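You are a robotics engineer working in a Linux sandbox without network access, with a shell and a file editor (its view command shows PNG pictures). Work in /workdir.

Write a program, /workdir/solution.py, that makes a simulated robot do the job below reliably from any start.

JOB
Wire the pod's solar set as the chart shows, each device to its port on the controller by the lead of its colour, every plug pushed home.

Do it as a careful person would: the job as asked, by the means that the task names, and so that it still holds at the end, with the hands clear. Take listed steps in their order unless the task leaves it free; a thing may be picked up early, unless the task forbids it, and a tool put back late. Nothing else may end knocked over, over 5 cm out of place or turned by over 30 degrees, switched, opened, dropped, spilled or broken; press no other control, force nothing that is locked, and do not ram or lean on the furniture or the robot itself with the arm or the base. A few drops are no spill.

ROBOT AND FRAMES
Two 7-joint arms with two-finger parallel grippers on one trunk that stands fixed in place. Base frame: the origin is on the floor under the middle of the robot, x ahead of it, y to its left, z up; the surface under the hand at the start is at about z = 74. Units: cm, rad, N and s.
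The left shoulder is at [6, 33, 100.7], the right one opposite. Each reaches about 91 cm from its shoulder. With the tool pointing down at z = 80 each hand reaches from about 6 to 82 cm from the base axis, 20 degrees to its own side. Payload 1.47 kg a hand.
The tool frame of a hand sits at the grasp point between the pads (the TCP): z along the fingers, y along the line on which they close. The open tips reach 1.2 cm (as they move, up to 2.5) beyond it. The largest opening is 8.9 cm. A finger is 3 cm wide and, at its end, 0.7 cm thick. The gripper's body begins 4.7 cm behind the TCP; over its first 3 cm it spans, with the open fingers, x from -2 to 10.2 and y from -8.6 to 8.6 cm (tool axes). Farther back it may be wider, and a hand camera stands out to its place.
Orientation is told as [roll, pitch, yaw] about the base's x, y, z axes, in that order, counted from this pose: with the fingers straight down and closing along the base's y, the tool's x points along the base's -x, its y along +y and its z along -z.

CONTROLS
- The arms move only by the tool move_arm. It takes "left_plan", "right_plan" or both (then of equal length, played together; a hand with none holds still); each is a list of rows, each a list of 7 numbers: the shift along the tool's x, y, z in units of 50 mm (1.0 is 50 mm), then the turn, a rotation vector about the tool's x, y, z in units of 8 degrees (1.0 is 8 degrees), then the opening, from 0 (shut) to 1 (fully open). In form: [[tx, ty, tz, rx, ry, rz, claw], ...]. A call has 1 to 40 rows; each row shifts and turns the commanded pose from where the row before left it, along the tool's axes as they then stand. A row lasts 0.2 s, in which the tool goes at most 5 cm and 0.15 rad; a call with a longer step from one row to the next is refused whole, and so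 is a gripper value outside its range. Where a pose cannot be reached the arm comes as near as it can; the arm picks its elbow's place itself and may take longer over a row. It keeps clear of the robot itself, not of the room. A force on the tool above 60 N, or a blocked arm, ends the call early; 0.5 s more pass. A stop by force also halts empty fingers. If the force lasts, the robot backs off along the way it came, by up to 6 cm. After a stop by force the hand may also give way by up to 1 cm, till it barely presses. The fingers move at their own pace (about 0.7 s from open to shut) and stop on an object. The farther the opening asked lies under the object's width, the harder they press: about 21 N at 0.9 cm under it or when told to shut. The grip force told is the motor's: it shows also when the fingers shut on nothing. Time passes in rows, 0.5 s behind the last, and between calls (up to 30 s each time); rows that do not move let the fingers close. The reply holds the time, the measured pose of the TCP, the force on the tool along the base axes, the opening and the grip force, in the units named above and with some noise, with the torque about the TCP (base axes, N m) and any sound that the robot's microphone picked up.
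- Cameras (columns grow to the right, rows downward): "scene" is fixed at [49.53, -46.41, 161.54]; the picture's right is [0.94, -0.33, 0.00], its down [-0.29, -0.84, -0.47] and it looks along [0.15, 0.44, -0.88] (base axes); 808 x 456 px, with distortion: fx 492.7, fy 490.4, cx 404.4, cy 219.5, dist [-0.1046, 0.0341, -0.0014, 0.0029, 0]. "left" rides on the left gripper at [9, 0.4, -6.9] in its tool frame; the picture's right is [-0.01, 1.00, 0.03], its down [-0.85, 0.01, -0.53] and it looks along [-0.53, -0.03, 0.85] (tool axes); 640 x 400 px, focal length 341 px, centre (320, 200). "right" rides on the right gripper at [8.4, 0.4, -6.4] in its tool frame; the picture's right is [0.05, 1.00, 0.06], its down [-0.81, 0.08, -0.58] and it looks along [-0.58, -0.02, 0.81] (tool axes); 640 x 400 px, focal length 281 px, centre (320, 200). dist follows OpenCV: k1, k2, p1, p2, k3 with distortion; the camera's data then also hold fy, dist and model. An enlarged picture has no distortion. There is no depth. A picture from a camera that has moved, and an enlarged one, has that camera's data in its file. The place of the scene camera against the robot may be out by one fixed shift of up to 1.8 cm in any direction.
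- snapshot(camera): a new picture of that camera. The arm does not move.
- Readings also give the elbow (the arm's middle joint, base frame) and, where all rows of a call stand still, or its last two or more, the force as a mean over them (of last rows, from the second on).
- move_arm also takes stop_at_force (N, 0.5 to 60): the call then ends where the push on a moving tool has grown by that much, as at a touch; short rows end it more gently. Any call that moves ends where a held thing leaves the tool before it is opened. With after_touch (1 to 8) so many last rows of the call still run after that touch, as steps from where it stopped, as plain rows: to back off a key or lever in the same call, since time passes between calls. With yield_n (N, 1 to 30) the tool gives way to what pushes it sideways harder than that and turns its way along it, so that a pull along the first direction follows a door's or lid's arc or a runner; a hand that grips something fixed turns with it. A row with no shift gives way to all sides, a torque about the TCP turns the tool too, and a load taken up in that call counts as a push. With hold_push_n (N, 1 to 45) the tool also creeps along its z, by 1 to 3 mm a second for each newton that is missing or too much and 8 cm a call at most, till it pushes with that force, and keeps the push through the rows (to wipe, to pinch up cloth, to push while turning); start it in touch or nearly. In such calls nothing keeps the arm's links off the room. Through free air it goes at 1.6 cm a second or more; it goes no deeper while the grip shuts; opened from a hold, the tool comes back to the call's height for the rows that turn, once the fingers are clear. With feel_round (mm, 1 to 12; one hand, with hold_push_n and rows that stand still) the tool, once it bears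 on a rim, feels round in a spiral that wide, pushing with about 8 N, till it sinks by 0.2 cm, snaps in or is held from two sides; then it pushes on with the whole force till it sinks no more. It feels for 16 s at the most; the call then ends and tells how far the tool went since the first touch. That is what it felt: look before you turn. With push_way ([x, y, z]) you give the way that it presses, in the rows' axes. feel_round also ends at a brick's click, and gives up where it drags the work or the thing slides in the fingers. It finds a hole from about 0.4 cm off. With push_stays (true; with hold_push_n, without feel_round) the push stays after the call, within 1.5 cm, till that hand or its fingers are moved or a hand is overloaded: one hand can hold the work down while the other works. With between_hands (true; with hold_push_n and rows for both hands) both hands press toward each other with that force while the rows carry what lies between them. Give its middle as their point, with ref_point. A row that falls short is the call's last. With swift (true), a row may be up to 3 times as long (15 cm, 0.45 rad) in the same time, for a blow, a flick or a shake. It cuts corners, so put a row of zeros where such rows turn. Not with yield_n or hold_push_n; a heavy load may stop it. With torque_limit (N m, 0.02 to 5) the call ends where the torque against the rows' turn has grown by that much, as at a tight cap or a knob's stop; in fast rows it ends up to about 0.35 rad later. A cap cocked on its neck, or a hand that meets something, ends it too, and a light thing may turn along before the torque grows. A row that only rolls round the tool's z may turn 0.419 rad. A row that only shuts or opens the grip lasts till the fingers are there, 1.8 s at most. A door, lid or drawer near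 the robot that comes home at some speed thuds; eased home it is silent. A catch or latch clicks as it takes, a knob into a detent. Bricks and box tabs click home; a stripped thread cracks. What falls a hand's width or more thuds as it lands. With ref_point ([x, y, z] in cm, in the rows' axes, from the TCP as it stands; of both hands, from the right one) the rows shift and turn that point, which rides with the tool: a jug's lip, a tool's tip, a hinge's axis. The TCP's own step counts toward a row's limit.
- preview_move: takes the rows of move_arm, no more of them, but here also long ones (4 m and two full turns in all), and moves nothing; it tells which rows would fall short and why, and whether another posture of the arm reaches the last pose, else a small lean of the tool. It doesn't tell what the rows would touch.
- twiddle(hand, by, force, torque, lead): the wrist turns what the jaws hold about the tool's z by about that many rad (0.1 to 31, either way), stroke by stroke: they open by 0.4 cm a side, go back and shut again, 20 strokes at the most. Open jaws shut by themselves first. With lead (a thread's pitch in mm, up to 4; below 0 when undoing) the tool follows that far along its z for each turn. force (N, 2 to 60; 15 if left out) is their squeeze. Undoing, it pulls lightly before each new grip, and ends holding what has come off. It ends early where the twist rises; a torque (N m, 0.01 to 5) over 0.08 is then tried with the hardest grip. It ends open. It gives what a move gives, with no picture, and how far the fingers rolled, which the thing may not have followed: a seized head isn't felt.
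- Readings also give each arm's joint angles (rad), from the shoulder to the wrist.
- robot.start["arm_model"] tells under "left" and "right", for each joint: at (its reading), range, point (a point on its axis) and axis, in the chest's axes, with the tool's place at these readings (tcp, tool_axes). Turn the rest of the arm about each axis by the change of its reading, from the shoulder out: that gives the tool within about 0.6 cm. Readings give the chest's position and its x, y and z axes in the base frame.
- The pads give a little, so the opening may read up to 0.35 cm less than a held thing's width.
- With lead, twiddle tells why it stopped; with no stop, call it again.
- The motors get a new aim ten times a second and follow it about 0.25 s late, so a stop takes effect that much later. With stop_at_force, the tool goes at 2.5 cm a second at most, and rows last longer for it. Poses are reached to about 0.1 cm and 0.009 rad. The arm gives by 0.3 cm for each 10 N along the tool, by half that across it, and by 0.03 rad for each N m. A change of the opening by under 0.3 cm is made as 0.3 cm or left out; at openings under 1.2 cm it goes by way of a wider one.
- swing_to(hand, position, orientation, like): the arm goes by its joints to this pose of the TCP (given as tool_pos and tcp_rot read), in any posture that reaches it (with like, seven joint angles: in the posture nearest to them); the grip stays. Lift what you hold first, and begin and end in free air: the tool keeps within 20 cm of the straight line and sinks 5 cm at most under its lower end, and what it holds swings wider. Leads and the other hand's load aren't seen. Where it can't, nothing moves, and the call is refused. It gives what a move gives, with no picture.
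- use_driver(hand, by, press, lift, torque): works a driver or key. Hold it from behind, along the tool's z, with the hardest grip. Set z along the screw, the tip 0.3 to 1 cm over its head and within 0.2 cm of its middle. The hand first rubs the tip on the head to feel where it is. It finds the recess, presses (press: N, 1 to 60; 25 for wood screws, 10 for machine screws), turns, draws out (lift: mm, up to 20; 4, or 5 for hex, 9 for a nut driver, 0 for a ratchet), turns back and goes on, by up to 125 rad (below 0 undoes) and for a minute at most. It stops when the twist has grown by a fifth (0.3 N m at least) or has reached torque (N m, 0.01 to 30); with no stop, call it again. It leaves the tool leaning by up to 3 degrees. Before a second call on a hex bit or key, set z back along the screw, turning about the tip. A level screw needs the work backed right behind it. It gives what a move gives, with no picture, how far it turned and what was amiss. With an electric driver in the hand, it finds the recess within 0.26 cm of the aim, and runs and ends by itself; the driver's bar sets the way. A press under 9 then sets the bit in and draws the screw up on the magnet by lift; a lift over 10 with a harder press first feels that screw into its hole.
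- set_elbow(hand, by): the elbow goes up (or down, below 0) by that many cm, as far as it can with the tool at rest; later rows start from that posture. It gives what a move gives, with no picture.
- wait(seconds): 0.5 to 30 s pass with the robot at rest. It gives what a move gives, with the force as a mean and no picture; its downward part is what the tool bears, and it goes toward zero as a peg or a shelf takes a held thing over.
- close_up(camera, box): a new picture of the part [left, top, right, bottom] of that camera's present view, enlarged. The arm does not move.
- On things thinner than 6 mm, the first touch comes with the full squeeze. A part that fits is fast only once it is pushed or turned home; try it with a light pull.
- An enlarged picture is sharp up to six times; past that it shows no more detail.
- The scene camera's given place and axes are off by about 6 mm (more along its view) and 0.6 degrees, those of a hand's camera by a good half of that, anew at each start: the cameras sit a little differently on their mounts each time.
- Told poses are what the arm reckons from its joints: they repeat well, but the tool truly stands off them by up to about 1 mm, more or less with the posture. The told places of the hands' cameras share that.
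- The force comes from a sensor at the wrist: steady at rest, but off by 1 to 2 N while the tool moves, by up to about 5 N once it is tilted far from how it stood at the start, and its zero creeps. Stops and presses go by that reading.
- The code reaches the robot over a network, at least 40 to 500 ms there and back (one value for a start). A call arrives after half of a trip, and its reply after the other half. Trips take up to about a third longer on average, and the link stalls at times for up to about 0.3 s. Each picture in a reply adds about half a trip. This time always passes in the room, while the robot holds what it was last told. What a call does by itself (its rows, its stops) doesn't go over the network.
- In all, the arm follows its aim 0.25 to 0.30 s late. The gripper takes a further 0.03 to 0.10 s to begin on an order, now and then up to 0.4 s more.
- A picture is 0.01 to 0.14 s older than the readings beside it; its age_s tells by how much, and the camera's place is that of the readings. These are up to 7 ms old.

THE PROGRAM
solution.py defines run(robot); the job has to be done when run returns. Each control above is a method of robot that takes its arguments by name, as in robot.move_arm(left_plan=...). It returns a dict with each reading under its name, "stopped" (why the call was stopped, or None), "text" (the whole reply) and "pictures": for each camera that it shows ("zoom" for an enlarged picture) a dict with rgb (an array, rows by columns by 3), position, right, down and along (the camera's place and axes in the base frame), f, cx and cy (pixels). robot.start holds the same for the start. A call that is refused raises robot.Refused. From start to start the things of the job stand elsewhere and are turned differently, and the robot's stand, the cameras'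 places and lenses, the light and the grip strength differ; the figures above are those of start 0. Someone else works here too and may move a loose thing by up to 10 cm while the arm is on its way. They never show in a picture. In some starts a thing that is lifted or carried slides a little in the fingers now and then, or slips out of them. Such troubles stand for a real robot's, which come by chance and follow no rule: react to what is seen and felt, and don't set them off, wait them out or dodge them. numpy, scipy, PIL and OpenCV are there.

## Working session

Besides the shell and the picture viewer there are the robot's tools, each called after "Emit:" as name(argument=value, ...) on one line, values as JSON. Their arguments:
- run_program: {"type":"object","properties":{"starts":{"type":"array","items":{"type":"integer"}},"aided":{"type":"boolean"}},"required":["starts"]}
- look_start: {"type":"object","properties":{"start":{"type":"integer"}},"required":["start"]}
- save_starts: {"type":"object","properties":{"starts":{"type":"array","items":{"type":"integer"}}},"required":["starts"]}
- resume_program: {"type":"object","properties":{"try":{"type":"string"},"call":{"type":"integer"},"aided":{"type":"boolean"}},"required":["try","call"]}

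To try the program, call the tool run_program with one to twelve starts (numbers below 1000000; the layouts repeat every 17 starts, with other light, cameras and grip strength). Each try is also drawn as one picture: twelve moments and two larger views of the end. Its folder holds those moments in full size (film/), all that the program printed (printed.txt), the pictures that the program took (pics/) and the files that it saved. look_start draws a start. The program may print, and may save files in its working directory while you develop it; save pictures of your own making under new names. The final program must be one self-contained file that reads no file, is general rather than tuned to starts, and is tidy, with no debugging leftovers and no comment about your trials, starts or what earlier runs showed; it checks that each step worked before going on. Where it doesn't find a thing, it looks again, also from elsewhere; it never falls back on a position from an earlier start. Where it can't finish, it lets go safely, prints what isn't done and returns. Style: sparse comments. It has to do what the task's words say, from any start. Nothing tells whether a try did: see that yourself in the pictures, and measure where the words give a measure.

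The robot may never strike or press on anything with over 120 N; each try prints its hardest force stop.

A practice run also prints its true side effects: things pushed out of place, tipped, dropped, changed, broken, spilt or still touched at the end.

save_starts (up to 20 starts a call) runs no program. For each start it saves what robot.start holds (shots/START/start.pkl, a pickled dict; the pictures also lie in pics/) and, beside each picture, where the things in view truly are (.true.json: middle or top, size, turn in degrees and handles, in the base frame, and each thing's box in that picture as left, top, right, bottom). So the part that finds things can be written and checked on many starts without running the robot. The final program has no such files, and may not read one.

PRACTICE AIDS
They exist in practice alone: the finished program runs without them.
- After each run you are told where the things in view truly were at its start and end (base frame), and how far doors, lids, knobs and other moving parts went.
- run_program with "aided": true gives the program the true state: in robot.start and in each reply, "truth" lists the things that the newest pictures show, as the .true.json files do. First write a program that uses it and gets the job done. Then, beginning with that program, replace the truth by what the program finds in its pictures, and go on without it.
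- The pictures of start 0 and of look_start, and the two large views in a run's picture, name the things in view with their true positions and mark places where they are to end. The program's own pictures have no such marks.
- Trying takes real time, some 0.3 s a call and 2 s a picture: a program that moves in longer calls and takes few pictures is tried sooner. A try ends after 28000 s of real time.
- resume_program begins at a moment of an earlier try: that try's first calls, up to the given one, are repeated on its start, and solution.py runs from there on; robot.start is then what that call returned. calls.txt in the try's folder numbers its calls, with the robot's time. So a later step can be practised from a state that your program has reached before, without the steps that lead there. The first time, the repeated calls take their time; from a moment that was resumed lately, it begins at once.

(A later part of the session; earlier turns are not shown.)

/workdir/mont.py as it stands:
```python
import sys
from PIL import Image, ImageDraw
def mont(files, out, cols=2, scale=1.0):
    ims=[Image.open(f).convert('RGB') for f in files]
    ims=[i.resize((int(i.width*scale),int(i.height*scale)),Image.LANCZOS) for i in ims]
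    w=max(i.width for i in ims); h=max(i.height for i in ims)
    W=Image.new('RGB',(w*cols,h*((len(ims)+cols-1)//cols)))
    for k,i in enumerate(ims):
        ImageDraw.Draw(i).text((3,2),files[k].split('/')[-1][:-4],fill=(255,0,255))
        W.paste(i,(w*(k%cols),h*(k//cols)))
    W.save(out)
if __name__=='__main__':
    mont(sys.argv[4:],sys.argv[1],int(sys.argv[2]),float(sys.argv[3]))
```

```bash
cd /workdir && cat src/a_view.py src/b_board.py src/d_survey.py src/e_plug.py src/f_chart.py
```

```text
from itertools import islice, product

import cv2
import numpy as np
from scipy import ndimage
from scipy.optimize import least_squares, linear_sum_assignment
from scipy.spatial.transform import Rotation as Rot

UP = np.array([0.0, 0.0, 1.0])
SIDE = {"left": 1, "right": -1}


def unit(v):
    return v / np.linalg.norm(v)


def wrap(a):
    return (a + np.pi) % (2 * np.pi) - np.pi


def heading(a):
    return np.array([np.cos(a), np.sin(a), 0.0])


def bearing(v):
    return np.arctan2(v[1], v[0])


class View:
    """A picture with its camera; fix is the shift and turn that corrects the told mount."""

    def __init__(self, pic, fix=np.zeros(6)):
        self.pic = pic
        self.rgb = np.ascontiguousarray(pic["rgb"])
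        axes = np.array([pic["right"], pic["down"], pic["along"]], float)
        self.eye = np.array(pic["position"], float) + fix[:3] @ axes
        self.axes = Rot.from_rotvec(fix[3:]).as_matrix() @ axes
        self.f = pic["f"]
        self.M = np.array([[self.f, 0, pic["cx"]], [0, pic.get("fy", self.f), pic["cy"]], [0, 0, 1]]) @ self.axes
        self.size = np.array(self.rgb.shape[1::-1])

    def project(self, points):
        h = (np.asarray(points) - self.eye) @ self.M.T
        return h[..., :2] / np.maximum(h[..., 2:], 1e-3)

    def sees(self, points, margin=0):
        u = self.project(points)
        return np.all((u >= margin) & (u <= self.size - 1 - margin), -1)

    def ray(self, u):
        return unit(np.linalg.solve(self.M, [u[0], u[1], 1.0]))

    def on_level(self, u, z):
        d = self.ray(u)
        return self.eye + d * (z - self.eye[2]) / d[2]

    def flatten(self, grid, image=None):
        """The picture as it would lie on the grid's plane, and where it has content."""
        H = self.M @ np.column_stack([grid.ex, grid.ey, grid.origin - self.eye])
        image = self.rgb if image is None else image
        out = cv2.warpPerspective(image, H, grid.shape[::-1], flags=cv2.INTER_LINEAR | cv2.WARP_INVERSE_MAP,
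                                  borderMode=cv2.BORDER_REPLICATE)
        return out, self.sees(grid.points())


class Grid:
    """A level raster as seen from above, with the heading `turn` upward; scale in cells per cm."""

    def __init__(self, centre, half_wide, half_deep, scale, turn=0.0):
        self.scale = scale
        self.ex, self.ey = heading(turn - np.pi / 2) / scale, -heading(turn) / scale
        cols, rows = int(half_wide * scale), int(half_deep * scale)
        self.shape = (2 * rows + 1, 2 * cols + 1)
        self.origin = np.asarray(centre, float) - cols * self.ex - rows * self.ey

    def point(self, col, row):
        return self.origin + np.multiply.outer(col, self.ex) + np.multiply.outer(row, self.ey)

    def points(self):
        return self.point(*np.meshgrid(np.arange(self.shape[1]), np.arange(self.shape[0])))

    def cell(self, points):
        return (np.asarray(points) - self.origin) @ np.column_stack([self.ex, self.ey]) * self.scale ** 2


def grey(rgb):
    return cv2.cvtColor(rgb, cv2.COLOR_RGB2GRAY).astype(np.float32)


def peaks(score, least, apart):
    """Local maxima as (value, column, row), to a fraction of a cell, the highest first."""
    top = (score >= ndimage.maximum_filter(score, apart)) & (score > least)
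    top[[0, -1]] = top[:, [0, -1]] = False
    found = []
    for r, c in zip(*np.nonzero(top)):
        shift = [0.5 * (b - a) / max(2 * m - a - b, 1e-9) for a, m, b in (score[r, c - 1:c + 2], score[r - 1:r + 2, c])]
        found.append((float(score[r, c]), c + shift[0], r + shift[1]))
    return sorted(found, reverse=True)


def socket_scores(view, grid, rim):
    """How much each cell looks like a socket: a dark hole in white, on the controller within a ring."""
    image, seen = view.flatten(grid)
    n = int(rim * grid.scale)
    radius = np.hypot(*np.mgrid[-n:n + 1, -n:n + 1]) / grid.scale
    pattern = ((radius > 0.33) & (radius < 1.0)).astype(np.float32)
    pattern = cv2.GaussianBlur(pattern, (0, 0), 0.07 * grid.scale)
    image = np.pad(grey(image), n, "edge")
    score = cv2.matchTemplate(image, pattern, cv2.TM_CCOEFF_NORMED)
    return score * ndimage.minimum_filter(seen, 2 * n + 1)


def find_ports(view, z):
    """The controller's five ports from left to right, or None."""
    grid = Grid([68, view.eye[1] / 2, z], 34, 18, 8)
    found = peaks(socket_scores(view, grid, 1.25), 0.5, 15)[:25]
    points = np.array([grid.point(c, r) for _, c, r in found])
    best = (0, None)
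    for first in points:
        for last in points:
            span = first - last
            if not 14 < np.linalg.norm(span) < 20 or span[1] < 2 * abs(span[0]):
                continue
            miss = np.linalg.norm(points[:, None] - np.linspace(first, last, 5), axis=2)
            total = sum(found[i][0] for i in miss.argmin(0))
            if miss.min(0).max() < 0.25 and total > max(best[0], 3.3):
                best = (total, points[miss.argmin(0)])
    return best[1]


def find_hole(view, guess, reach, rim=0.7):
    """The middle of the socket's hole near guess, on guess's level, or None."""
    grid = Grid(guess, reach + 0.8, reach + 0.8, 20)
    for _, c, r in peaks(socket_scores(view, grid, rim), 0.88, 9):
        if np.linalg.norm(grid.point(c, r) - guess) < reach:
            return grid.point(c, r)
    return None


# Sockets 0 to 4 are the ports; the devices' follow, at about these distances to the left of port 3.
DEVICE_PLACES = (36, 20.5, -17.5, -27.2, -37)
# The set's parts come a little larger or smaller together; these measures hold at size 1.
PORT_SPACING, SOCKET_HEIGHT = 4.08, 3.8
# Each hand's looks at the board: how far out on its side, the tool's heading and tilt, and the camera's distance.
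VIEWPOINTS = ((5, 0.15, 0.6, 34), (0, 0.2, 1.2, 24), (26, 0.65, 1.2, 24), (28, 0.5, 0.7, 28),
              (16, 1.2, 0.25, 27), (14, 0, 0.35, 27), (16, -1.2, 0.25, 27))


def adjust(hands, sightings, sockets):
    """Fits the sockets' places and the errors of both camera mounts to all sightings."""
    def misfit(x):
        fixes, points = dict(zip(hands, x[:12].reshape(2, 6))), x[12:].reshape(-1, 3)
        pixels = [(View(pic, fixes[hand]).project(points[which]) - at).ravel() / 0.3 for hand, pic, which, at in sightings]
        level = (points[:, 2] - points[:5, 2].mean()) / 0.04
        return np.concatenate([*pixels, x[:12] / np.tile([0.35] * 3 + [0.007] * 3, 2), level, (points - sockets).ravel() / 5])

    x = least_squares(misfit, np.r_[hands[0].fix, hands[1].fix, sockets.ravel()], loss="soft_l1", x_scale="jac", max_nfev=30).x
    hands[0].fix, hands[1].fix = x[:6], x[6:12]
    return x[12:].reshape(-1, 3)


class Board:
    def __init__(self, sockets):
        self.sockets = sockets
        self.centre = sockets[2]
        self.turn = bearing(sockets[0] - sockets[4]) - np.pi / 2
        self.ahead, self.left = heading(self.turn), heading(self.turn + np.pi / 2)
        self.size = np.linalg.norm(sockets[0] - sockets[4]) / 4 / PORT_SPACING
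        self.table = sockets[:, 2].mean() - SOCKET_HEIGHT * self.size

    def point(self, front, left, height):
        return np.r_[(self.centre - front * self.ahead + left * self.left)[:2], self.table + height]

    def front_of(self, points):
        return (self.centre - points) @ self.ahead

    def left_of(self, points):
        return (points - self.centre) @ self.left


def locate_sockets(hands, views, sockets):
    """The board with all its sockets, from the ports' rough places; None if one of them isn't seen."""
    for reach in (1.8, 3.0, 0.5):
        sightings = []
        for hand, pic in views:
            view = View(pic, hand.fix)
            holes = {k: find_hole(view, guess, min(reach, 1.8) if k < 5 else reach)
                     for k, guess in enumerate(sockets) if view.sees(guess, 8)}
            which = [k for k in holes if holes[k] is not None]
            if which:
                sightings.append((hand, pic, which, view.project([holes[k] for k in which])))
        sockets = adjust(hands, sightings, sockets)
        if len(sockets) == 5:
            sockets = np.r_[sockets, sockets[2] + np.outer(DEVICE_PLACES, Board(sockets).left)]
    counts = np.bincount(np.concatenate([s[2] for s in sightings]), minlength=len(sockets))
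    DBG.say("sockets", counts, sockets.T, hands[0].fix, hands[1].fix); DBG.sight = sightings  #DBG
    return Board(sockets) if counts.min() else None


def park(hand, board=None):
    """Takes the hand out of the other's way, to where its camera overlooks its half of the table."""
    x, y = (42, 0) if board is None else (np.clip(board.centre[0] - 29, 38, 44), board.centre[1] / 2)
    place = np.array([x, y + 27 * hand.side, 107.0])
    if np.linalg.norm(hand.pos - place) > 1 or abs(hand.angles[0]) > 0.1:
        hand.travel(place, attitude(0, 0.7), 0 if hand.pos[2] > 96 else 1)


def find_controller(hands):
    for (x, y, tilt), hand in product(((57, 3, 0.6), (52, 12, 0.55), (55, -4, 0.9), (62, 8, 0.4)), hands):
        hand.swing(np.array([x, y * hand.side, 102.0]), attitude(0.15 * hand.side, tilt))
        ports = find_ports(hand.look(), 74 + SOCKET_HEIGHT)
        if ports is None or hand is not hands[0]:
            park(hand)
        if ports is not None:
            return Board(ports)
    raise Setback("the controller isn't in sight")


def survey(hands):
    """Finds the ten sockets from many sides, which also tells how the cameras truly sit."""
    rough, views = find_controller(hands), []
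    for spread in (1, 1.25):
        for hand in hands:
            for out, turn, tilt, distance in VIEWPOINTS:
                R = attitude(turn * hand.side, tilt / spread)
                for front in (0, 3, 6, 9):
                    pos = hand.facing(rough.point(front, spread * out * hand.side, SOCKET_HEIGHT), R, distance)
                    if hand.posture(pos, R) is not None:
                        hand.swing(pos, R)
                        views.append((hand, hand.look().pic))
                        break
            park(hand)
        board = locate_sockets(hands, views, rough.sockets)
        if board:
            return board, [View(pic, hand.fix) for hand, pic in views]
    raise Setback("a socket isn't in sight")


# Each lead's hue and how far off it may be, in degrees, and its least saturation.
COLOURS = {"red": (-2, 19, 0.54), "yellow": (53, 22, 0.4), "green": (130, 40, 0.22), "blue": (216, 24, 0.35),
           "purple": (274, 36, 0.26)}
# A plug: its body's radius and half length, the lengths of its pin and black boot, and the boot's largest radius.
RADIUS, HALF, PIN, BOOT, COLLAR = 0.65, 1.33, 0.87, 0.9, 0.365
# How far the middle of a plug that is home stands above the socket's hole.
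SEAT = 1.21


def tint(rgb, colour):
    """How much each pixel has that lead's colour, from 0 to 1."""
    image = cv2.GaussianBlur(rgb.astype(np.float32) / 255, (0, 0), 0.7)
    hue, saturation, value = cv2.split(cv2.cvtColor(image, cv2.COLOR_RGB2HSV))
    middle, spread, least = COLOURS[colour]
    share = np.clip((spread - np.abs((hue - middle + 180) % 360 - 180)) / 6, 0, 1)
    share *= np.clip((saturation - least) / 0.1 + 0.5, 0, 1) * np.clip(saturation * value / 0.03 - 0.7, 0, 1)
    if colour == "yellow":
        # Wood can be as yellow, save in the shade round the lead.
        strength = np.clip(image[..., :2].min(2) - 0.6 * image[..., 2], 0, 1)
        around = cv2.resize(ndimage.median_filter(strength[::16, ::16], 13, mode="mirror"), strength.shape[::-1])
        plain = cv2.resize(ndimage.median_filter(saturation[::16, ::16], 13, mode="mirror"), strength.shape[::-1])
        least = np.interp(plain, [0.45, 0.65], [1.05, 0.8])
        share *= np.clip((strength / (around + 0.01) - least) / 0.4, 0, 1)
    return share


def sample(image, at):
    flat = at.reshape(-1, at.shape[-2], 2).astype(np.float32)
    return cv2.remap(image, flat, None, cv2.INTER_LINEAR, borderMode=cv2.BORDER_REPLICATE).reshape(
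        at.shape[:-1] + image.shape[2:])


class Plug:
    """A plug by the middle of its body and the way its pin points."""
    size = 1.0

    def __init__(self, colour, centre, way, score=0.0):
        self.colour, self.centre, self.way, self.score = colour, centre, unit(way), score

    def along(self, distance):
        return self.centre + self.way * distance * self.size

    def covers(self, points, margin):
        """Which points lie under the level plug, as seen from above."""
        along, across = (np.abs((points - self.centre) @ heading(bearing(self.way) + a)) for a in (0, np.pi / 2))
        body = (along < HALF * self.size + margin) & (across < RADIUS * self.size + margin)
        return body | (along < (HALF + PIN) * self.size + margin) & (across < COLLAR + margin)


def outline_plan():
    """Spots on a plug's edges: place along it, radius, angle from the camera's side, outward along it."""
    body = [(a, RADIUS, s * 90, 0) for a in np.linspace(-1.1, 1.1, 8) for s in (-1, 1)]
    body += [(HALF - 0.015, RADIUS - 0.02, angle, 1) for angle in np.linspace(-60, 60, 9)]
    body += [(0.03 - HALF, RADIUS - 0.03, s * angle, -1) for angle in (50, 60, 70) for s in (-1, 1)]
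    boot = [(-HALF - a * BOOT, COLLAR - 0.12 * a, s * 90, 0) for a in (0.2, 0.4, 0.6, 0.8) for s in (-1, 1)]
    boot += [(-HALF, COLLAR, angle, 1) for angle in np.linspace(-50, 50, 7)]
    return np.array(body + boot).T, np.arange(len(body + boot)) >= len(body)


OUTLINE, ON_BOOT = outline_plan()


def outline(view, centre, way, grow):
    """The edges of plugs in the picture, moved outward by each of grow (cm)."""
    along, radius, angle, end = OUTLINE
    to_eye = view.eye - centre
    ahead = np.sum(to_eye * way, -1, keepdims=True)
    near = to_eye - ahead * way
    near /= np.linalg.norm(near, axis=-1, keepdims=True)
    facing = end * (ahead - along) > 0
    up = np.cos(np.radians(angle)) * np.where(facing, np.where(ON_BOOT, RADIUS / COLLAR, -1), 1)
    out = up[..., None] * near[..., None, :] + np.sin(np.radians(angle))[:, None] * np.cross(way, near)[..., None, :]
    points = centre[..., None, :] + Plug.size * (along[:, None] * way[..., None, :] + radius[:, None] * out)
    out = np.where((facing & ON_BOOT)[..., None], 0, out) + end[:, None] * way[..., None, :]
    at = view.project(points)
    normal = view.project(points + 0.01 * out) - at
    normal *= view.f / np.abs(to_eye @ view.axes[2])[..., None, None] / (np.linalg.norm(normal, axis=-1, keepdims=True) + 1e-9)
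    return at + np.multiply.outer(grow, normal)


class Sighting:
    """A picture made ready for finding plugs of one colour."""

    def __init__(self, view, colour, shaded=False):
        self.view, self.colour, self.shaded = view, colour, shaded
        self.tint = tint(view.rgb, colour)
        self.tones = np.log(cv2.GaussianBlur(view.rgb.astype(np.float32), (0, 0), 0.8) + 30)
        self.dark = -self.tones.max(2)

    def contrast(self, inner, outer):
        coloured = sample(self.tint, inner)
        darker = np.clip(1.3 * (sample(self.dark, inner) - sample(self.dark, outer)), -1, 1)
        body = np.maximum(coloured, darker) if self.shaded else coloured
        body = body - sample(self.tint, outer)
        if self.shaded:
            body = np.where(OUTLINE[3] > 0, body + np.minimum(darker, 0), body)
        return np.where(ON_BOOT, np.minimum(darker, 1 - 1.3 * coloured), body)

    def search(self, centres, ways, slack=0.22):
        """The plug that fits best of all these places and directions."""
        centres, ways = np.repeat(centres, len(ways), 0), np.tile(ways, (len(centres), 1))
        contrast = self.contrast(*outline(self.view, centres, ways, [-slack, slack]))
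        body, boot = contrast[:, ~ON_BOOT].mean(1), contrast[:, ON_BOOT].mean(1)
        beyond = sample(self.tint, self.view.project(centres[:, None] + ways[:, None] * np.c_[[-2.9, -2.6, 2.6, 2.9]]))
        scores = 0.35 * body + 0.15 * boot + 0.4 * np.minimum(body, boot) + beyond @ [0.05, 0.05, -0.05, -0.05]
        best = scores.argmax()
        return Plug(self.colour, centres[best], ways[best], scores[best])

    def lying_near(self, centre, reach):
        """The best plug that lies level within reach of centre."""
        steps = np.arange(-reach, reach + 0.01, 0.3)
        turns = np.arange(0, 2 * np.pi, np.pi / 10)
        for _ in range(2):
            plug = self.search(centre + [(x, y, 0) for x in steps for y in steps], [heading(a) for a in turns])
            centre, steps, turns = plug.centre, np.linspace(-0.2, 0.2, 5), bearing(plug.way) + np.linspace(-0.24, 0.24, 7)
        return plug

    def lying(self, grid):
        """Plugs that lie level on the grid, the clearest first."""
        flat, seen = self.view.flatten(grid, self.tint)
        bulk = cv2.GaussianBlur(flat, (0, 0), 0.55 * grid.scale) - cv2.GaussianBlur(flat, (0, 0), 1.6 * grid.scale)
        spots = peaks(bulk * seen, 0.18, int(1.5 * grid.scale))[:8]
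        return distinct([self.lying_near(grid.point(c, r), 0.6) for _, c, r in spots])

    def edges(self, centre, way, reach):
        """Where the picture shows the plug's edges: pixels, outward normals in cm per pixel, and weights."""
        offsets = np.arange(-reach - 0.08, reach + 0.085, 0.01)
        lines = outline(self.view, centre, way, offsets)
        tones = sample(self.tones, lines)
        tones -= 0.6 * tones.mean(-1, keepdims=True)
        step = np.linalg.norm(tones[10:-6] - tones[6:-10], axis=-1)
        strength = step * np.clip(self.contrast(lines[:-16], lines[16:]) + 0.3, 0, 0.7)
        best = (strength * (1 - 0.6 * (offsets[8:-8, None] / reach) ** 2)).argmax(0)
        spots = np.arange(len(best))
        normals = (lines[1] - lines[0]) / 0.01
        return lines[best + 8, spots], normals / np.sum(normals ** 2, 1, keepdims=True), np.clip(strength[best, spots] / 0.04, 0, 1)

    def refine(self, plug, expected):
        """Fits the plug's outline to the picture; expected(centre, way) tells how unlikely a pose is.

        The result's score is the share of the outline that was found."""
        def gaps(x):
            return np.sum((outline(self.view, x[:3], unit(x[3:]), 0.0) - at) * normals, 1)

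        def misfit(x):
            off = gaps(x) / 0.025
            return np.r_[weights * off / np.sqrt(1 + np.abs(off) + off ** 2 / 9), expected(x[:3], unit(x[3:])),
                         np.linalg.norm(x[3:]) - 1]

        x = np.r_[plug.centre, plug.way]
        for reach in (0.25, 0.16, 0.1):
            at, normals, weights = self.edges(x[:3], unit(x[3:]), reach)
            x = least_squares(misfit, x, max_nfev=10).x
        return Plug(self.colour, x[:3], x[3:], np.mean(weights * (np.abs(gaps(x)) < 0.05)))


def distinct(plugs):
    kept = []
    for plug in sorted(plugs, key=lambda p: -p.score):
        if all(np.linalg.norm(plug.centre - other.centre) > 1.2 for other in kept):
            kept.append(plug)
    return kept


def rise(way):
    """How much higher than a level plug's middle is that of one which rests on its rim or pin."""
    dip = -way[2]
    return Plug.size * (max(RADIUS * np.sqrt(1 - dip ** 2) + HALF * abs(dip), 0.25 + (HALF + PIN - 0.25) * dip) - RADIUS)


def lying_plug(view, colour, near, reach):
    """The plug that rests on the table within reach of near, which is as high as a level plug's middle; or None."""
    sighting, fits = Sighting(view, colour), []
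    for rough in sighting.lying(Grid(near, reach, reach, 4))[:2]:
        for turn, dip in ((0, 0), (np.pi, 0), (0, 0.25), (0, 0.55)):
            ways = [unit(heading(bearing(rough.way) + turn + a) - dip * UP) for a in np.linspace(-0.6, 0.6, 13)]
            centre = view.on_level(view.project(rough.centre), near[2] + rise(ways[0]))
            start = sighting.search(centre + [(x, y, 0) for x, y in product((-0.15, 0, 0.15), repeat=2)], ways)
            fit = sighting.refine(start, lambda centre, way: [(centre[2] - near[2] - rise(way)) / 0.1, way[2] / 0.1])
            fit.score = (fit.score + start.score) / 2 - 0.08 * abs(fit.way[2])
            fits.append(fit)
    return max(fits, key=lambda plug: plug.score, default=None)


def held_plug(view, guess, across):
    """The plug between the fingers, which close along across."""
    sighting, ray = Sighting(view, guess.colour, shaded=True), unit(guess.centre - view.eye)
    slides = [a * np.cross(ray, across) + b * across for a in np.linspace(-0.9, 0.9, 25) for b in (-0.15, 0, 0.15)]
    rough = sighting.search(guess.centre + slides, [spin(across * a) @ guess.way for a in np.linspace(-0.3, 0.3, 13)], 0.15)
    return sighting.refine(rough, lambda centre, way: np.r_[(centre - guess.centre) @ ray / 0.02, way @ across / 0.05])


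def standing_plug(view, colour, socket):
    """The plug that stands in a socket."""
    sighting = Sighting(view, colour)
    sideways = unit(np.cross(socket - view.eye, UP))
    places = [(HALF * Plug.size + a) * UP + b * sideways for a in np.linspace(-0.3, 1, 14) for b in np.linspace(-0.3, 0.3, 5)]
    rough = sighting.search(socket + places, [unit(a * sideways - UP) for a in (-0.1, 0, 0.1)], 0.15)

    def expected(centre, way):
        off = centre + way * (socket[2] - centre[2]) / way[2] - socket
        return np.r_[off @ np.cross(sideways, UP) / 0.01, off @ sideways / 0.15, way[:2] / 0.05]

    return sighting.refine(rough, expected)


def coloured_strokes(rgb):
    """Thin, nearly level strokes in the leads' colours, each as its colour and its two ends."""
    strokes = []
    for colour in COLOURS:
        strength = tint(rgb, colour) * np.ptp(rgb, axis=2)
        thin = strength - 2 * ndimage.grey_opening(strength, (13, 1)) > 12
        labels, _ = ndimage.label(ndimage.binary_opening(thin, np.ones((1, 9))))
        for rows, cols in ndimage.value_indices(labels, ignore_value=0).values():
            if np.ptp(cols) > 30:
                ends = np.array([cols.min(), cols.max()])
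                strokes.append((colour, np.c_[ends, np.polyval(np.polyfit(cols, rows, 1), ends)]))
    return strokes


def chart_lines(rgb):
    """The colours and ends of the chart's five lines from the top down, or None."""
    strokes, best = coloured_strokes(rgb), (0.12, None)
    ends = np.array([stroke[1] for stroke in strokes])
    for top, bottom in product(ends, repeat=2):
        length = top[1, 0] - top[0, 0]
        if 0.9 < (bottom - top)[:, 1].mean() / length < 2:
            miss = np.linalg.norm(ends[:, None] - np.linspace(top, bottom, 5), axis=3).mean(2) / length
            colours = [strokes[i][0] for i in miss.argmin(0)]
            if len(set(colours)) == 5 and miss.min(0).mean() < best[0]:
                best = miss.min(0).mean(), (colours, ends[miss.argmin(0)])
    return best[1]


def lettering(rgb):
    image = cv2.GaussianBlur(grey(rgb), (0, 0), 1.2)
    return image - ndimage.uniform_filter1d(image, 13, 1)


def chart_wiring(rgb, board, views):
    """Each colour's device socket and port, from matching the chart's words to the devices' labels; or None."""
    lines = chart_lines(rgb)
    if lines is None:
        return None
    straightened = np.array([(x, 20 + 40 * port) for port in range(5) for x in (-100, 0)], float)
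    words = lettering(cv2.warpPerspective(rgb, cv2.findHomography(lines[1].reshape(-1, 2), straightened)[0], (106, 200)))
    likeness = np.zeros((5, 5))
    for device, view, scale in product(range(5), views, np.linspace(10, 17, 15)):
        label, seen = view.flatten(Grid(board.sockets[5 + device] + 2.85 * board.ahead, 2.9, 0.8, scale, board.turn))
        if seen.all():
            match = np.pad(cv2.matchTemplate(words, lettering(label), cv2.TM_CCOEFF_NORMED).max(1), len(label) // 2)
            likeness[:, device] = np.maximum(likeness[:, device], match.reshape(5, 40)[:, 14:27].max(1))
    ports, devices = linear_sum_assignment(likeness, maximize=True)
    DBG.likeness = likeness; DBG.say("CHART", lines[0], devices, likeness)  #DBG
    if likeness[ports, devices].mean() < 0.82:
        return None
    return {colour: (5 + int(devices[port]), port) for port, colour in enumerate(lines[0])}


def read_chart(hands, board, views):
    for (front, out, height), hand in product(((16, 4, 24), (19, 12, 30), (12, -2, 20)), hands[::-1]):
        pose = board.point(front, out * hand.side, height), attitude(board.turn, 1.5)
        if hand.posture(*pose) is not None:
            hand.swing(*pose)
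            wiring = chart_wiring(hand.look().rgb, board, views)
            park(hand, board)
            if wiring:
                return wiring
    raise Setback("the chart can't be read")
```

```bash
cd /workdir && cat src/dbg.py build.py off.py st sm seg lint.py; ls runs | tail -30
```

```text
import pickle, time, atexit, os
np.set_printoptions(precision=2, suppress=True, linewidth=220)
class DBG:
    n = 0; calls = 0; truth = None; t = 0; colour = None
    @staticmethod
    def first(): return pickle.load(open('/workdir/shots/0/start.pkl', 'rb'))
    @staticmethod
    def who():
        import sys; return sys._getframe(2).f_code.co_name.replace('_', '')
    @staticmethod
    def say(*a):
        with open('log.txt', 'a') as f: print('[%d]' % DBG.calls, *a, file=f)
    @staticmethod
    def reply(h, r, tag):
        DBG.say(tag, h.name[0].upper(), h.pos, np.degrees(h.angles).round(1), 'F', h.force, 'w', h.width, r[h.name + '_grasp_force'], 't', r['time_s'], 'q', h.joints)
        for l in r['text'].split('\n'):
            if not l.startswith(('left_', 'right_', 'time_s', 'chest')) and 'joints allow' not in l and 'so far' not in l: DBG.say('     >', l)
        if DBG.colour and h.opening == 0: DBG.plug(h, DBG.colour)
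    @staticmethod
    def picture(h, view, tag, **more):
        name = 'p%04d_%s_%s' % (DBG.calls, h.name if h else 'scene', tag)
        d = {k: v for k, v in view.pic.items() if k != 'rgb'}
        if h: d.update(fix=h.fix, tool=(h.pos, h.R), width=h.width, cam=h.name)
        d.update(truth=DBG.truth, **more)
        cv2.imwrite(name + '.png', view.rgb[..., ::-1]); pickle.dump(d, open(name + '.pkl', 'wb'))
    @staticmethod
    def scene(robot, point, radius, tag):
        if not hasattr(DBG, 'sc'): DBG.sc = View(robot.snapshot(camera='scene')['pictures']['scene'])
        view = DBG.sc
        share = np.clip(2 * radius * view.f / ((point - view.eye) @ view.axes[2]) / view.size[1], 1 / 7, 0.9)
        corner = np.clip(view.project(point) - share * view.size / 2, 0, (1 - share) * view.size)
        DBG.picture(None, View(robot.close_up(camera='scene', box=[int(v) for v in (*corner, *(corner + share * view.size))])['pictures']['zoom']), tag)
    @staticmethod
    def plug(h, colour):
        T = [t for t in DBG.truth or [] if t['name'] == colour + ' plug']
        if T:
            t = min(T, key=lambda t: np.linalg.norm(h.pos - t['centre']))
            DBG.say('   TRUE', t['centre'], 'tilt', t['tilt'], t['foot_top_z'], 'in tool', h.R.T @ (t['centre'] - h.pos))
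class Counted:
    def __init__(s, r): s.r = r; s.start = r.start; s.Refused = r.Refused; DBG.truth = r.start.get('truth')
    def __getattr__(s, k):
        def f(**kw):
            DBG.calls += 1
            r = getattr(s.r, k)(**kw); DBG.truth = r.get('truth') or DBG.truth
            return r
        return f


import sys,re,glob
final='final' in sys.argv
parts=[a for a in sys.argv[1:] if a!='final']
fs=['src/a_view.py']+['src/dbg.py']*(not final)+sorted(glob.glob('src/[b-w]_*.py'))+parts
s='\n\n\n'.join(open(f).read().strip('\n') for f in fs)+'\n'
if final:
    s=''.join(l for l in s.splitlines(True) if not l.rstrip().endswith('#DBG'))
    assert 'DBG' not in s and 'pickle' not in s
else: open('head.py','w').write(s)
compile(s,'solution.py','exec'); open('solution.py','w').write(s)
import pickle,types,os
import numpy as np
def fake(mod,name='right',s=0):
    mod.DBG.say=staticmethod(lambda *a:None)
    return mod.Hand(types.SimpleNamespace(start=pickle.load(open(f'/workdir/shots/{s}/start.pkl','rb'))),name)
#!/bin/bash
for d in runs/$1_*; do L=$d/log.txt; echo "${d:9} snap $(grep -c 'heard.*snap' $L) pop $(grep -c 'heard.*pop' $L) other[$(grep 'heard' $L | grep -v 'heard: snap$' | sed 's/.*heard: //' | tr '\n' ' ')] tug $(grep -c TUG $L) sweep $(grep -c SWEEP $L) contacts $(grep -c CONTACT $L) rock $(grep -c ROCK $L) doubt $(grep -c DOUBT $L) left $(grep -c 'left the' $L) | $(grep STAND $L | tail -10 | awk '{printf "%s/%s ", $4,$6}')"; done
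#!/bin/bash
# sm RUN [from to]: short story of a run
awk -v a=${2:-0} -v b=${3:-9999} '{n=substr($1,2)+0; if(n>=a && n<=b) print}' runs/$1/log.txt | grep -E "${K:-CLOSE|PLAN|TUG|PINCH|HELD|CONTACT|STAND|DONE|SETBACK|SWEEP|ANEW|LAND|heard|left the}" | sed 's/  */ /g; s/\[ /[/g' | cut -c1-120
#!/bin/bash
# seg RUN from to
awk -v a=$2 -v b=$3 '{n=substr($1,2)+0; if(n>=a && n<=b) print}' runs/$1/log.txt | sed 's/ t [0-9.]* q.*//' | cut -c1-200
import ast,builtins,symtable,sys,re
s=open('solution.py').read(); t=symtable.symtable(s,'s','exec'); G={x.get_name() for x in t.get_symbols() if x.is_assigned() or x.is_imported() or x.is_namespace()}
def walk(t):
    for x in t.get_symbols():
        if x.is_global() and x.is_referenced() and x.get_name() not in G and not hasattr(builtins,x.get_name()): print('undefined',x.get_name(),'in',t.get_name())
    for c in t.get_children(): walk(c)
walk(t)
for n in G|set(re.findall(r'def (\w+)',s)):
    if len(re.findall(r'\b%s\b'%n,s))<2 and n!='run': print('unused',n)
for fn in ast.walk(ast.parse(s)):
    if isinstance(fn,ast.FunctionDef):
        used={n.id for n in ast.walk(fn) if isinstance(n,ast.Name) and isinstance(n.ctx,ast.Load)}
        for n in {a.arg for a in fn.args.args}|{n.id for n in ast.walk(fn) if isinstance(n,ast.Name) and isinstance(n.ctx,ast.Store)}:
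            if n not in used and n not in('_','self'): print('unused local',n,'in',fn.name)
for m in set(re.findall(r'self\.(\w+)\(',s)):
    if 'def %s('%m not in s: print('no method',m)
print(len(s.splitlines()),'lines, longest',max(map(len,s.splitlines())))
015_start43
015_start44
015_start47
015_start49
016_start103
016_start104
016_start105
016_start107
016_start108
016_start109
016_start110
016_start112
016_start113
016_start114
016_start116
016_start118
017_start112
018_start112
019_start119
019_start120
019_start121
019_start122
019_start123
019_start125
019_start128
019_start129
019_start130
019_start131
019_start132
019_start134
```

```bash
cd /workdir && ./st 019 | cut -c1-260; ./seg 019_start119 505 560 | cut -c1-170
```

```text
start119 snap 11 pop 1 other[pop ] tug 8 sweep 2 contacts 11 rock 2 doubt 2 left 0 | 1.00/0.10 1.00/0.05 0.88/-0.04 1.00/-0.00 1.00/0.19 1.00/-0.01 0.98/0.10 1.00/0.04 0.97/0.05 1.00/-0.08 
start120 snap 10 pop 0 other[] tug 3 sweep 0 contacts 12 rock 0 doubt 0 left 0 | 1.00/0.11 1.00/-0.02 1.00/-0.03 1.00/-0.04 1.00/0.03 1.00/0.01 1.00/-0.00 1.00/-0.07 1.00/0.05 1.00/0.04 
start121 snap 10 pop 0 other[] tug 0 sweep 0 contacts 10 rock 0 doubt 0 left 0 | 1.00/0.03 1.00/-0.02 0.98/0.02 1.00/0.02 0.98/-0.01 1.00/0.01 1.00/-0.02 1.00/-0.04 1.00/0.00 1.00/-0.02 
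start122 snap 12 pop 2 other[pop pop ] tug 4 sweep 0 contacts 12 rock 0 doubt 0 left 0 | 1.00/-0.04 0.84/-0.08 0.98/-0.11 1.00/-0.11 0.91/-0.11 1.00/0.02 1.00/-0.03 1.00/-0.04 0.98/0.09 1.00/-0.02 
start123 snap 10 pop 0 other[] tug 5 sweep 0 contacts 10 rock 0 doubt 0 left 0 | 1.00/0.09 1.00/-0.03 0.95/0.00 1.00/0.10 1.00/0.05 1.00/-0.06 1.00/0.06 1.00/0.02 1.00/0.11 1.00/0.00 
start125 snap 10 pop 0 other[] tug 6 sweep 0 contacts 10 rock 0 doubt 0 left 0 | 1.00/0.06 1.00/-0.03 0.98/-0.03 1.00/-0.06 1.00/0.04 1.00/0.10 1.00/0.04 1.00/0.02 1.00/-0.01 0.98/0.03 
start128 snap 10 pop 0 other[] tug 4 sweep 0 contacts 10 rock 0 doubt 0 left 0 | 1.00/0.09 1.00/0.07 1.00/0.02 1.00/-0.02 1.00/-0.02 1.00/0.09 1.00/0.04 1.00/0.00 1.00/0.02 1.00/-0.00 
start129 snap 10 pop 0 other[] tug 3 sweep 0 contacts 10 rock 1 doubt 1 left 0 | 1.00/-0.03 1.00/0.08 1.00/0.06 1.00/-0.05 0.87/0.00 1.00/0.03 1.00/0.18 1.00/0.08 0.95/0.08 0.97/0.08 
start130 snap 10 pop 0 other[] tug 1 sweep 0 contacts 10 rock 0 doubt 0 left 0 | 1.00/-0.04 1.00/-0.01 1.00/-0.04 1.00/0.14 1.00/0.04 1.00/-0.01 1.00/0.01 1.00/0.01 1.00/0.15 1.00/0.14 
start131 snap 10 pop 0 other[] tug 4 sweep 0 contacts 10 rock 0 doubt 0 left 0 | 1.00/0.00 1.00/-0.08 0.98/-0.11 1.00/0.04 0.98/-0.07 1.00/-0.06 1.00/-0.11 1.00/-0.16 1.00/-0.02 1.00/-0.11 
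start132 snap 10 pop 0 other[] tug 3 sweep 0 contacts 10 rock 1 doubt 0 left 1 | 1.00/0.02 1.00/-0.04 1.00/-0.04 1.00/0.06 1.00/-0.04 1.00/0.15 1.00/0.15 0.97/0.15 0.98/0.11 1.00/0.02 
start134 snap 10 pop 0 other[] tug 2 sweep 0 contacts 10 rock 0 doubt 0 left 0 | 1.00/-0.02 1.00/-0.00 0.98/0.05 0.98/-0.00 1.00/-0.03 1.00/-0.01 0.96/-0.02 0.93/-0.05 1.00/0.03 1.00/0.02 
[505]  L [51.05 -3.01 76.76] [ 25.2 -10.4] F [-0.2 -1.8  1.2] w 1.27 27.9
[506]  L [50.98 -2.92 86.7 ] [ 24.8 -10.5] F [ 0.2 -0.4 -1.1] w 1.27 27.7
[507] swing L [52.63 -0.07 86.48] [28.8 14. ] F [ 0.  0. -1.] w 1.27 27.7
[508] swing L [54.22  2.81 86.32] [36.8 47.7] F [ 0.2  0.4 -1.2] w 1.27 28.1
[509] swing L [55.84  5.68 86.1 ] [27.2 73.5] F [ 0.5  1.  -1.3] w 1.27 27.8
[510] swing L [57.43  8.48 85.91] [ 0.3 79.8] F [ 0.7  1.2 -1.7] w 1.27 28.0
[511]  L [67.28  8.57 82.85] [ 0.4 79.9] F [ 0.6  1.1 -1.4] w 1.27 27.5
[512] HELD 0.84 [-0.47 -0.    2.27] [-0.05  0.1  -0.06] [-0.    0.02 -0.02] hole None
[512] SWEEP 2.4
[513]  L [67.39  8.61 81.02] [ 0.4 80.8] F [ 0.6  1.2 -1.2] w 1.27 27.9
[514]  L [67.43  8.69 82.89] [ 0.4 80.8] F [ 0.5  1.2 -1.5] w 1.27 27.4
[515] HELD 0.86 [-0.47 -0.    2.27] [-0.04  0.13 -0.04] [-0.    0.02 -0.  ] hole None
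[516]  L [67.41  8.73 81.25] [ 0.4 80.7] F [ 0.6  1.3 -1.4] w 1.27 27.6
[517]  L [67.34  8.6  80.62] [ 0.3 80.9] F [0.1 0.1 1.5] w 1.27 27.8
[517]    CONTACT [ 0.01 -0.11 -0.29] [-0.5 -1.2  2.9]
[518]  L [67.32  8.59 80.54] [ 0.4 81. ] F [-1.   1.3  2.9] w 1.27 27.5
[518]    EASED [-0.01 -0.12 -0.37] [-1.6  0.   4.3]
[519]  L [67.31  8.57 80.45] [ 0.9 81.6] F [0.6 0.5 6.6] w 1.27 28.6
[519]    PRESS [-0.01 -0.02 -0.09] [ 0.  -0.8  8. ]
[520]  L [67.29  8.61 80.36] [ 0.5 81.8] F [ 0.2  1.1 10.2] w 1.27 28.2
[520]    PRESS [-0.03  0.02 -0.18] [-0.4 -0.2 11.6]
[521]  L [67.33  8.57 80.27] [ 0.8 81.3] F [-1.4  2.8 15.3] w 1.27 28.1
[521]    PRESS [ 0.01 -0.02 -0.27] [-2.   1.5 16.7]
[522]  L [67.33  8.57 80.2 ] [ 0.5 81.3] F [-1.3  2.2 18.2] w 1.27 28.5
[522]    PRESS [ 0.01 -0.02 -0.34] [-1.9  0.9 19.6]
[523]  L [67.33  8.57 80.19] [ 0.6 81.4] F [-2.2  2.   2.5] w 1.27 27.9
[524]  L [67.33  8.57 80.2 ] [ 0.7 81.4] F [ 0.5  1.4 -1.4] w 2.29 0.1
[525]  L [61.65  8.47 81.01] [ 0.5 80.1] F [ 0.7  1.1 -1.5] w 2.29 0.1
[526] STAND 0 0.98 gap 0.38 [ 0.02  0.   -1.  ]
[527]  L [67.96  8.6  82.68] [ 0.5 80.1] F [ 0.6  1.2 -1.3] w 1.95 0.0
[528]  L [67.98  8.59 82.84] [ 0.4 80.1] F [ 0.7  0.9 -1.1] w 0.65 26.3
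[529]  L [67.98  8.59 82.84] [ 0.4 80.1] F [ 0.6  1.  -0.8] w 0.65 27.0
[530]  L [67.96  8.59 82.83] [ 0.6 80.5] F [-0.7  1.9  4.2] w 0.65 27.1
[530]    PRESS [-0.02  0.   -0.01] [-1.4  1.   5.3]
[531]  L [68.    8.56 82.84] [ 0.8 80.2] F [-1.3  1.7 10.4] w 0.65 27.1
[531]    PRESS [ 0.02 -0.03  0.  ] [-2.   0.8 11.5]
[532]  L [67.96  8.57 82.82] [ 0.8 80.7] F [-1.1  2.1 14.3] w 0.65 26.9
[532]    PRESS [-0.02 -0.02 -0.02] [-1.8  1.2 15.4]
[533]  L [68.01  8.58 82.82] [ 0.3 80.3] F [-1.5  3.1 18.7] w 0.65 27.2
[533]    PRESS [ 0.03 -0.01 -0.02] [-2.2  2.2 19.8]
[534]  L [68.02  8.56 82.69] [ 0.5 80.6] F [ 0.5  2.4 20.1] w 0.65 26.7
[534]    PRESS [ 0.04 -0.03 -0.15] [-0.2  1.5 21.2]
[535]  L [68.04  8.54 82.69] [ 0.8 80.3] F [ 2.1  2.2 24.1] w 0.65 27.2
[535]    PRESS [ 0.06 -0.05 -0.15] [ 1.4  1.3 25.2]
[536]  L [67.94  8.54 82.48] [ 0.6 80.6] F [ 3.9  1.3 24.9] w 0.65 26.8
[536]      > heard: snap
[536]    PRESS [-0.04 -0.05 -0.36] [ 3.2  0.4 26. ]
[537]  L [67.96  8.54 82.48] [ 0.5 80.5] F [0.3 1.  1.1] w 0.65 27.6
[538]  L [68.01  8.59 82.42] [ 0.5 80.5] F [ 0.7  1.1 -1.4] w 2.29 0.1
[539]  L [61.66  8.53 81.11] [ 0.5 80. ] F [ 1.1  0.9 -1.5] w 2.29 0.0
[540] STAND 0 0.85 gap 0.40 [ 0.07  0.01 -1.  ]
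[541]  L [67.81  8.59 80.51] [ 0.7 80. ] F [ 0.7  1.  -1.5] w 2.29 0.1
[542]  L [67.79  8.61 80.52] [ 0.6 79.9] F [ 0.7  1.2 -1.3] w 1.27 27.3
[543]  L [67.73  8.59 84.06] [ 0.6 79.9] F [ 0.8  1.1 -1.8] w 1.27 27.6
[543]      > heard: pop
[544]  L [67.94  8.55 83.15] [ 0.6 76.2] F [ 0.8  1.1 -1.7] w 1.27 27.8
[545] HELD 0.68 [-0.76  0.    1.71] [0.  0.1 0. ] [-0.02  0.03 -0.1 ] hole None
[545] SWEEP -3.2
[546]  L [67.89  8.8  81.19] [ 0.6 82.1] F [ 0.5  0.8 -1.1] w 1.27 28.0
[547]  L [67.86  8.82 82.95] [ 0.6 82.1] F [ 0.8  1.1 -1.7] w 1.27 27.7
[548] HELD 0.73 [-0.76  0.    1.71] [-0.06  0.12 -0.08] [-0.01  0.04 -0.2 ] hole None
[549]  L [54.5   8.8  87.55] [ 0.6 82.1] F [ 1.   1.  -1.8] w 1.27 27.7
[550] swing L [53.64  5.83 87.31] [28.1 74.6] F [ 0.8  0.8 -1.7] w 1.27 27.7
[551] swing L [52.76  2.87 87.11] [37.2 47.6] F [ 0.6  0.1 -1.3] w 1.27 27.9
[552] swing L [51.85 -0.09 86.89] [28.7 13.5] F [ 0.5 -0.5 -1. ] w 1.27 28.2
[553] swing L [51.04 -2.96 86.77] [ 25.3 -10.3] F [ 0.4 -0.8 -1.1] w 1.27 28.0
[554]  L [51.08 -3.01 77.93] [ 25.3 -10.2] F [ 0.5 -0.7 -0.8] w 1.27 28.1
[555]  L [51.04 -3.   76.78] [ 25.2 -10.2] F [ 0.4 -0.7 -0.7] w 1.27 28.2
[556]  L [51.05 -3.   76.79] [ 25.2 -10.2] F [ 0.3 -0.7 -0.5] w 2.45 0.1
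[557]  L [50.98 -3.   87.72] [ 25.3 -10.2] F [ 0.3 -0.6 -1.1] w 2.45 0.0
[557] SETBACK the plug sits badly in the fingers
[559] swing L [45.36 12.21 97.42] [ 9.7 13.5] F [ 0.5 -0.4 -1.1] w 2.45 0.0
[560] swing L [ 39.75  27.23 107.02] [ 0.  40.2] F [ 0.7  0.1 -1.6] w 2.45 0.1
```

```bash
cd /workdir && grep -l "blocked" runs/019_*/log.txt; grep -n "blocked" runs/019_*/log.txt | cut -c1-220; cat runs/019_start134/printed.txt | tail
```

```text
runs/019_start132/log.txt
runs/019_start132/log.txt:535:[439]      > stopped in row 5 (left hand): the arm was blocked; the commanded pose is now the measured one
Setback: the right hand can't reach there
Setback: the right hand can't reach there
Setback: the right hand can't reach there
All five leads are wired.
```

```bash
cd /workdir && ls runs/019_start119/p05[1-4]*png; python3 mont.py v/a.png 3 0.8 runs/019_start119/p0512*png runs/019_start119/p0515*png runs/019_start119/p0526*png runs/019_start119/p0540*png runs/019_start119/p0545*png runs/019_start119/p0548*png; ./seg 019_start132 410 450 | cut -c1-170
```

```text
runs/019_start119/p0512_left_lineup.png
runs/019_start119/p0515_left_lineup.png
runs/019_start119/p0526_left_standing.png
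runs/019_start119/p0540_left_standing.png
runs/019_start119/p0545_left_lineup.png
runs/019_start119/p0548_left_lineup.png
[410] swing L [53.49 -5.37 86.8 ] [33.4 16.3] F [ 0.3 -0.1 -0.6] w 1.27 28.3
[411] swing L [55.87 -3.73 86.64] [35.2 47.1] F [ 0.3 -0.2 -0.7] w 1.27 28.0
[412] swing L [58.14 -2.11 86.47] [22.9 71.4] F [ 0.4  0.1 -0.6] w 1.27 28.5
[413] swing L [60.61 -0.51 86.22] [-2.5 79.9] F [ 0.2  0.1 -0.5] w 1.27 28.2
[414]  L [70.37 -1.   83.31] [-2.9 80. ] F [ 0.3  0.  -0.4] w 1.27 28.4
[415] HELD 0.84 [-0.49  0.    2.33] [-0.05  0.05 -0.05] [-0.01  0.02 -0.05] hole [0.01 0.   0.  ]
[416]  L [70.32 -0.93 81.62] [-2.8 83. ] F [ 0.2 -0.2 -0.3] w 1.27 27.8
[417]  L [70.41 -1.04 80.88] [-3.  83.2] F [ 0.5 -1.5  2.3] w 1.27 28.0
[417]    CONTACT [ 0.05 -0.11 -0.28] [ 0.3 -1.3  2.6]
[418]  L [70.4  -1.04 80.83] [-2.8 83.2] F [-0.9 -0.1  3.1] w 1.27 28.2
[418]    EASED [ 0.04 -0.11 -0.33] [-1.1  0.1  3.4]
[419]  L [70.38 -1.02 80.73] [-2.9 83.4] F [-0.5 -0.4  6.4] w 1.27 27.8
[419]    PRESS [-0.02  0.02 -0.1 ] [-0.7 -0.2  6.7]
[420]  L [70.4  -1.04 80.61] [-2.2 83.3] F [-0.7  0.3  9.5] w 1.27 28.0
[420]    PRESS [ 0.    0.   -0.22] [-0.9  0.5  9.8]
[421]  L [70.38 -1.04 80.5 ] [-2.5 83.7] F [-0.4  1.2 12.8] w 1.27 28.1
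[421]    PRESS [-0.02  0.   -0.33] [-0.6  1.4 13.1]
[422]  L [70.4  -1.04 80.24] [-2.8 83.6] F [ 2.  -0.3 13.2] w 1.27 27.8
[422]      > heard: snap
[422]    PRESS [ 0.    0.   -0.59] [ 1.8 -0.1 13.5]
[423]  L [70.4  -1.05 80.24] [-2.7 83.4] F [ 0.4 -0.4  0.8] w 1.27 27.6
[424]  L [70.41 -1.06 80.26] [-2.8 83.4] F [ 0.3 -0.3  0.7] w 2.28 0.1
[425]  L [64.6  -0.78 81.4 ] [-2.6 79.9] F [ 0.5  0.3 -0.4] w 2.28 0.2
[426] STAND 0 0.98 gap 0.31 [ 0.02  0.   -1.  ]
[427]  L [70.99 -1.06 83.06] [-2.6 80. ] F [ 0.1 -0.2 -0.4] w 1.99 0.1
[428]  L [70.99 -1.15 83.08] [-2.5 80. ] F [ 0.5 -0.1 -0.1] w 0.6 27.4
[429]  L [70.97 -1.13 83.08] [-2.6 80.1] F [ 1.1 -1.3 -0.4] w 0.6 27.3
[430]  L [70.96 -1.1  83.08] [-2.5 80.4] F [-0.2 -0.6  4.2] w 0.6 27.1
[430]    PRESS [-0.01  0.03  0.  ] [-0.7 -0.5  4.3]
[431]  L [70.97 -1.12 83.07] [-2.9 80.5] F [-0.7  0.4  8.3] w 0.6 26.9
[431]    PRESS [ 0.    0.01 -0.01] [-1.2  0.5  8.4]
[432]  L [71.01 -1.12 83.05] [-2.6 80.2] F [ 0.9 -0.3 11.5] w 0.6 27.1
[432]    PRESS [ 0.04  0.01 -0.03] [ 0.4 -0.2 11.6]
[433]  L [70.97 -1.1  82.99] [-2.9 80.5] F [ 1.3  0.4 14.5] w 0.6 26.9
[433]    PRESS [ 0.    0.03 -0.09] [ 0.8  0.5 14.6]
[434]  L [71.   -1.13 82.99] [-2.4 80.2] F [ 1.   0.7 18.4] w 0.6 27.1
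[434]    PRESS [ 0.03  0.   -0.09] [ 0.5  0.8 18.5]
[435]  L [70.98 -1.1  82.98] [-2.4 80.5] F [ 2.1  0.8 21.8] w 0.6 27.1
[435]    PRESS [ 0.01  0.03 -0.1 ] [ 1.6  0.9 21.9]
[436]  L [70.96 -1.08 82.65] [-3.  80.5] F [ 3.8  0.9 22.3] w 0.67 27.7
[436]    PRESS [-0.01  0.05 -0.43] [ 3.3  1.  22.4]
[437]  L [70.95 -1.09 82.59] [-2.8 80.1] F [ 3.5  1.9 26.2] w 0.72 28.0
[437]    PRESS [-0.02  0.04 -0.49] [ 3.   2.  26.3]
[438]  L [70.96 -1.1  82.58] [-2.2 80.3] F [ 3.7  2.5 29.5] w 0.72 27.6
[438]    PRESS [-0.01  0.03 -0.5 ] [ 3.2  2.6 29.6]
[439]  L [70.96 -1.07 82.55] [-2.7 80.8] F [-1.   0.1  1.5] w 0.72 27.5
[439]      > stopped in row 5 (left hand): the arm was blocked; the commanded pose is now the measured one
[439]    PRESS [-0.01  0.06 -0.53] [-1.5  0.2  1.6]
[439] ROCK
[440]  L [71.05 -1.16 82.68] [-2.7 80.9] F [ 1.6 -0.8  2.3] w 0.67 27.3
[441]  L [71.08 -1.17 82.68] [-2.7 80.6] F [-0.8 -0.3  1.9] w 0.67 27.8
[442]  L [71.16 -1.13 82.69] [-2.8 80.6] F [ 0.3  0.  -0.1] w 2.28 0.0
[443]  L [64.69 -0.78 81.48] [-2.9 79.8] F [ 0.3 -0.1 -0.4] w 2.28 0.0
[444] STAND 0 1.00 gap 0.17 [-0.02  0.03 -1.  ]
[444] DONE red 0
[446]  L [57.59 -0.44 87.86] [-2.6 79.7] F [ 0.  -0.2 -0.2] w 2.28 0.0
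[447] swing L [50.39 10.88 97.42] [16.5 50.1] F [0.3 0.  0.1] w 2.28 0.2
[448] swing L [ 43.12  22.39 107.  ] [ 0.  40.1] F [ 0.4 -0.1  0.1] w 2.28 0.1
```

View /workdir/v/a.png

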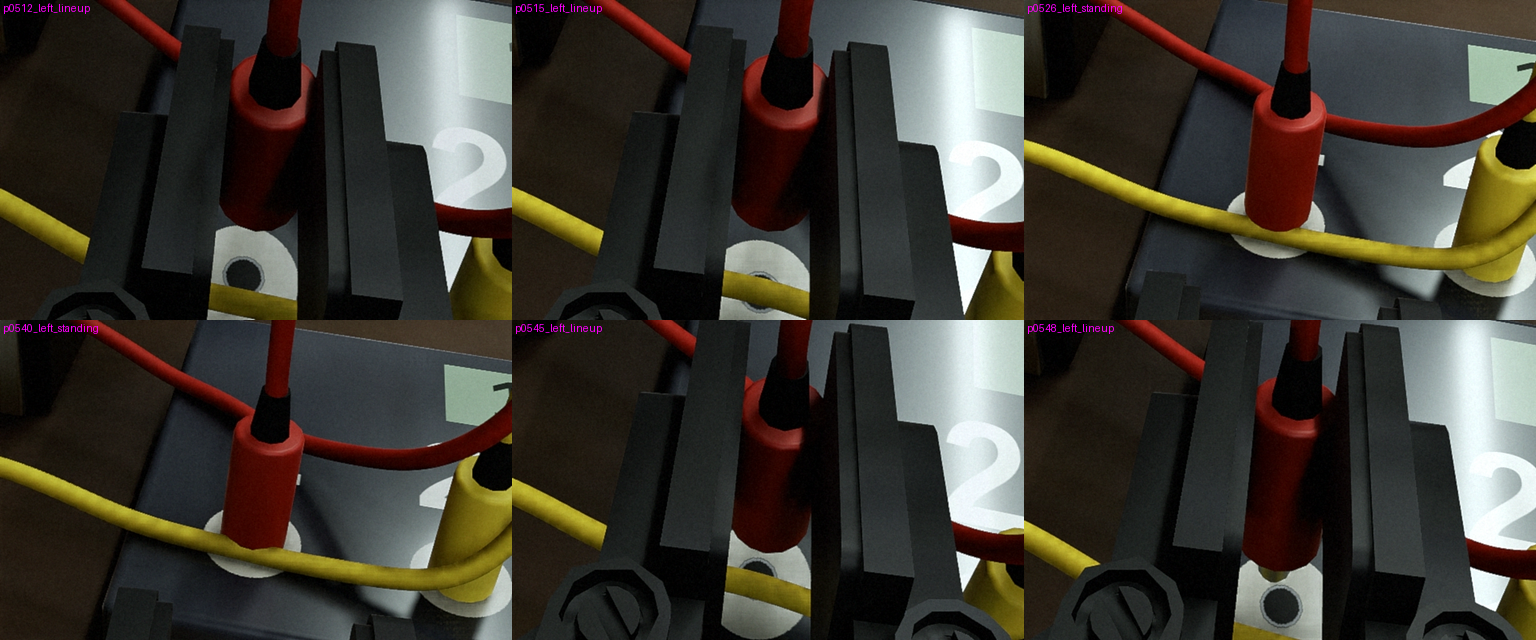

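```bash
cd /workdir && grep -B1 -A0 "SWEEP" runs/01[0-9]_*/log.txt | grep SWEEP | cut -c1-100
```

```text
runs/015_start34/log.txt:[419] SWEEP 2.4
runs/015_start36/log.txt:[293] SWEEP 2.4
runs/015_start36/log.txt:[296] SWEEP -3.2
runs/015_start36/log.txt:[719] SWEEP 2.4
runs/015_start36/log.txt:[722] SWEEP -3.2
runs/015_start37/log.txt:[149] SWEEP 2.4
runs/015_start37/log.txt:[152] SWEEP -3.2
runs/015_start37/log.txt:[206] SWEEP 2.4
runs/015_start37/log.txt:[209] SWEEP -3.2
runs/015_start44/log.txt:[591] SWEEP 2.4
runs/015_start44/log.txt:[594] SWEEP -3.2
runs/015_start49/log.txt:[96] SWEEP 2.4
runs/015_start49/log.txt:[99] SWEEP -3.2
runs/016_start107/log.txt:[94] SWEEP 2.4
runs/019_start119/log.txt:[512] SWEEP 2.4
runs/019_start119/log.txt:[545] SWEEP -3.2
```

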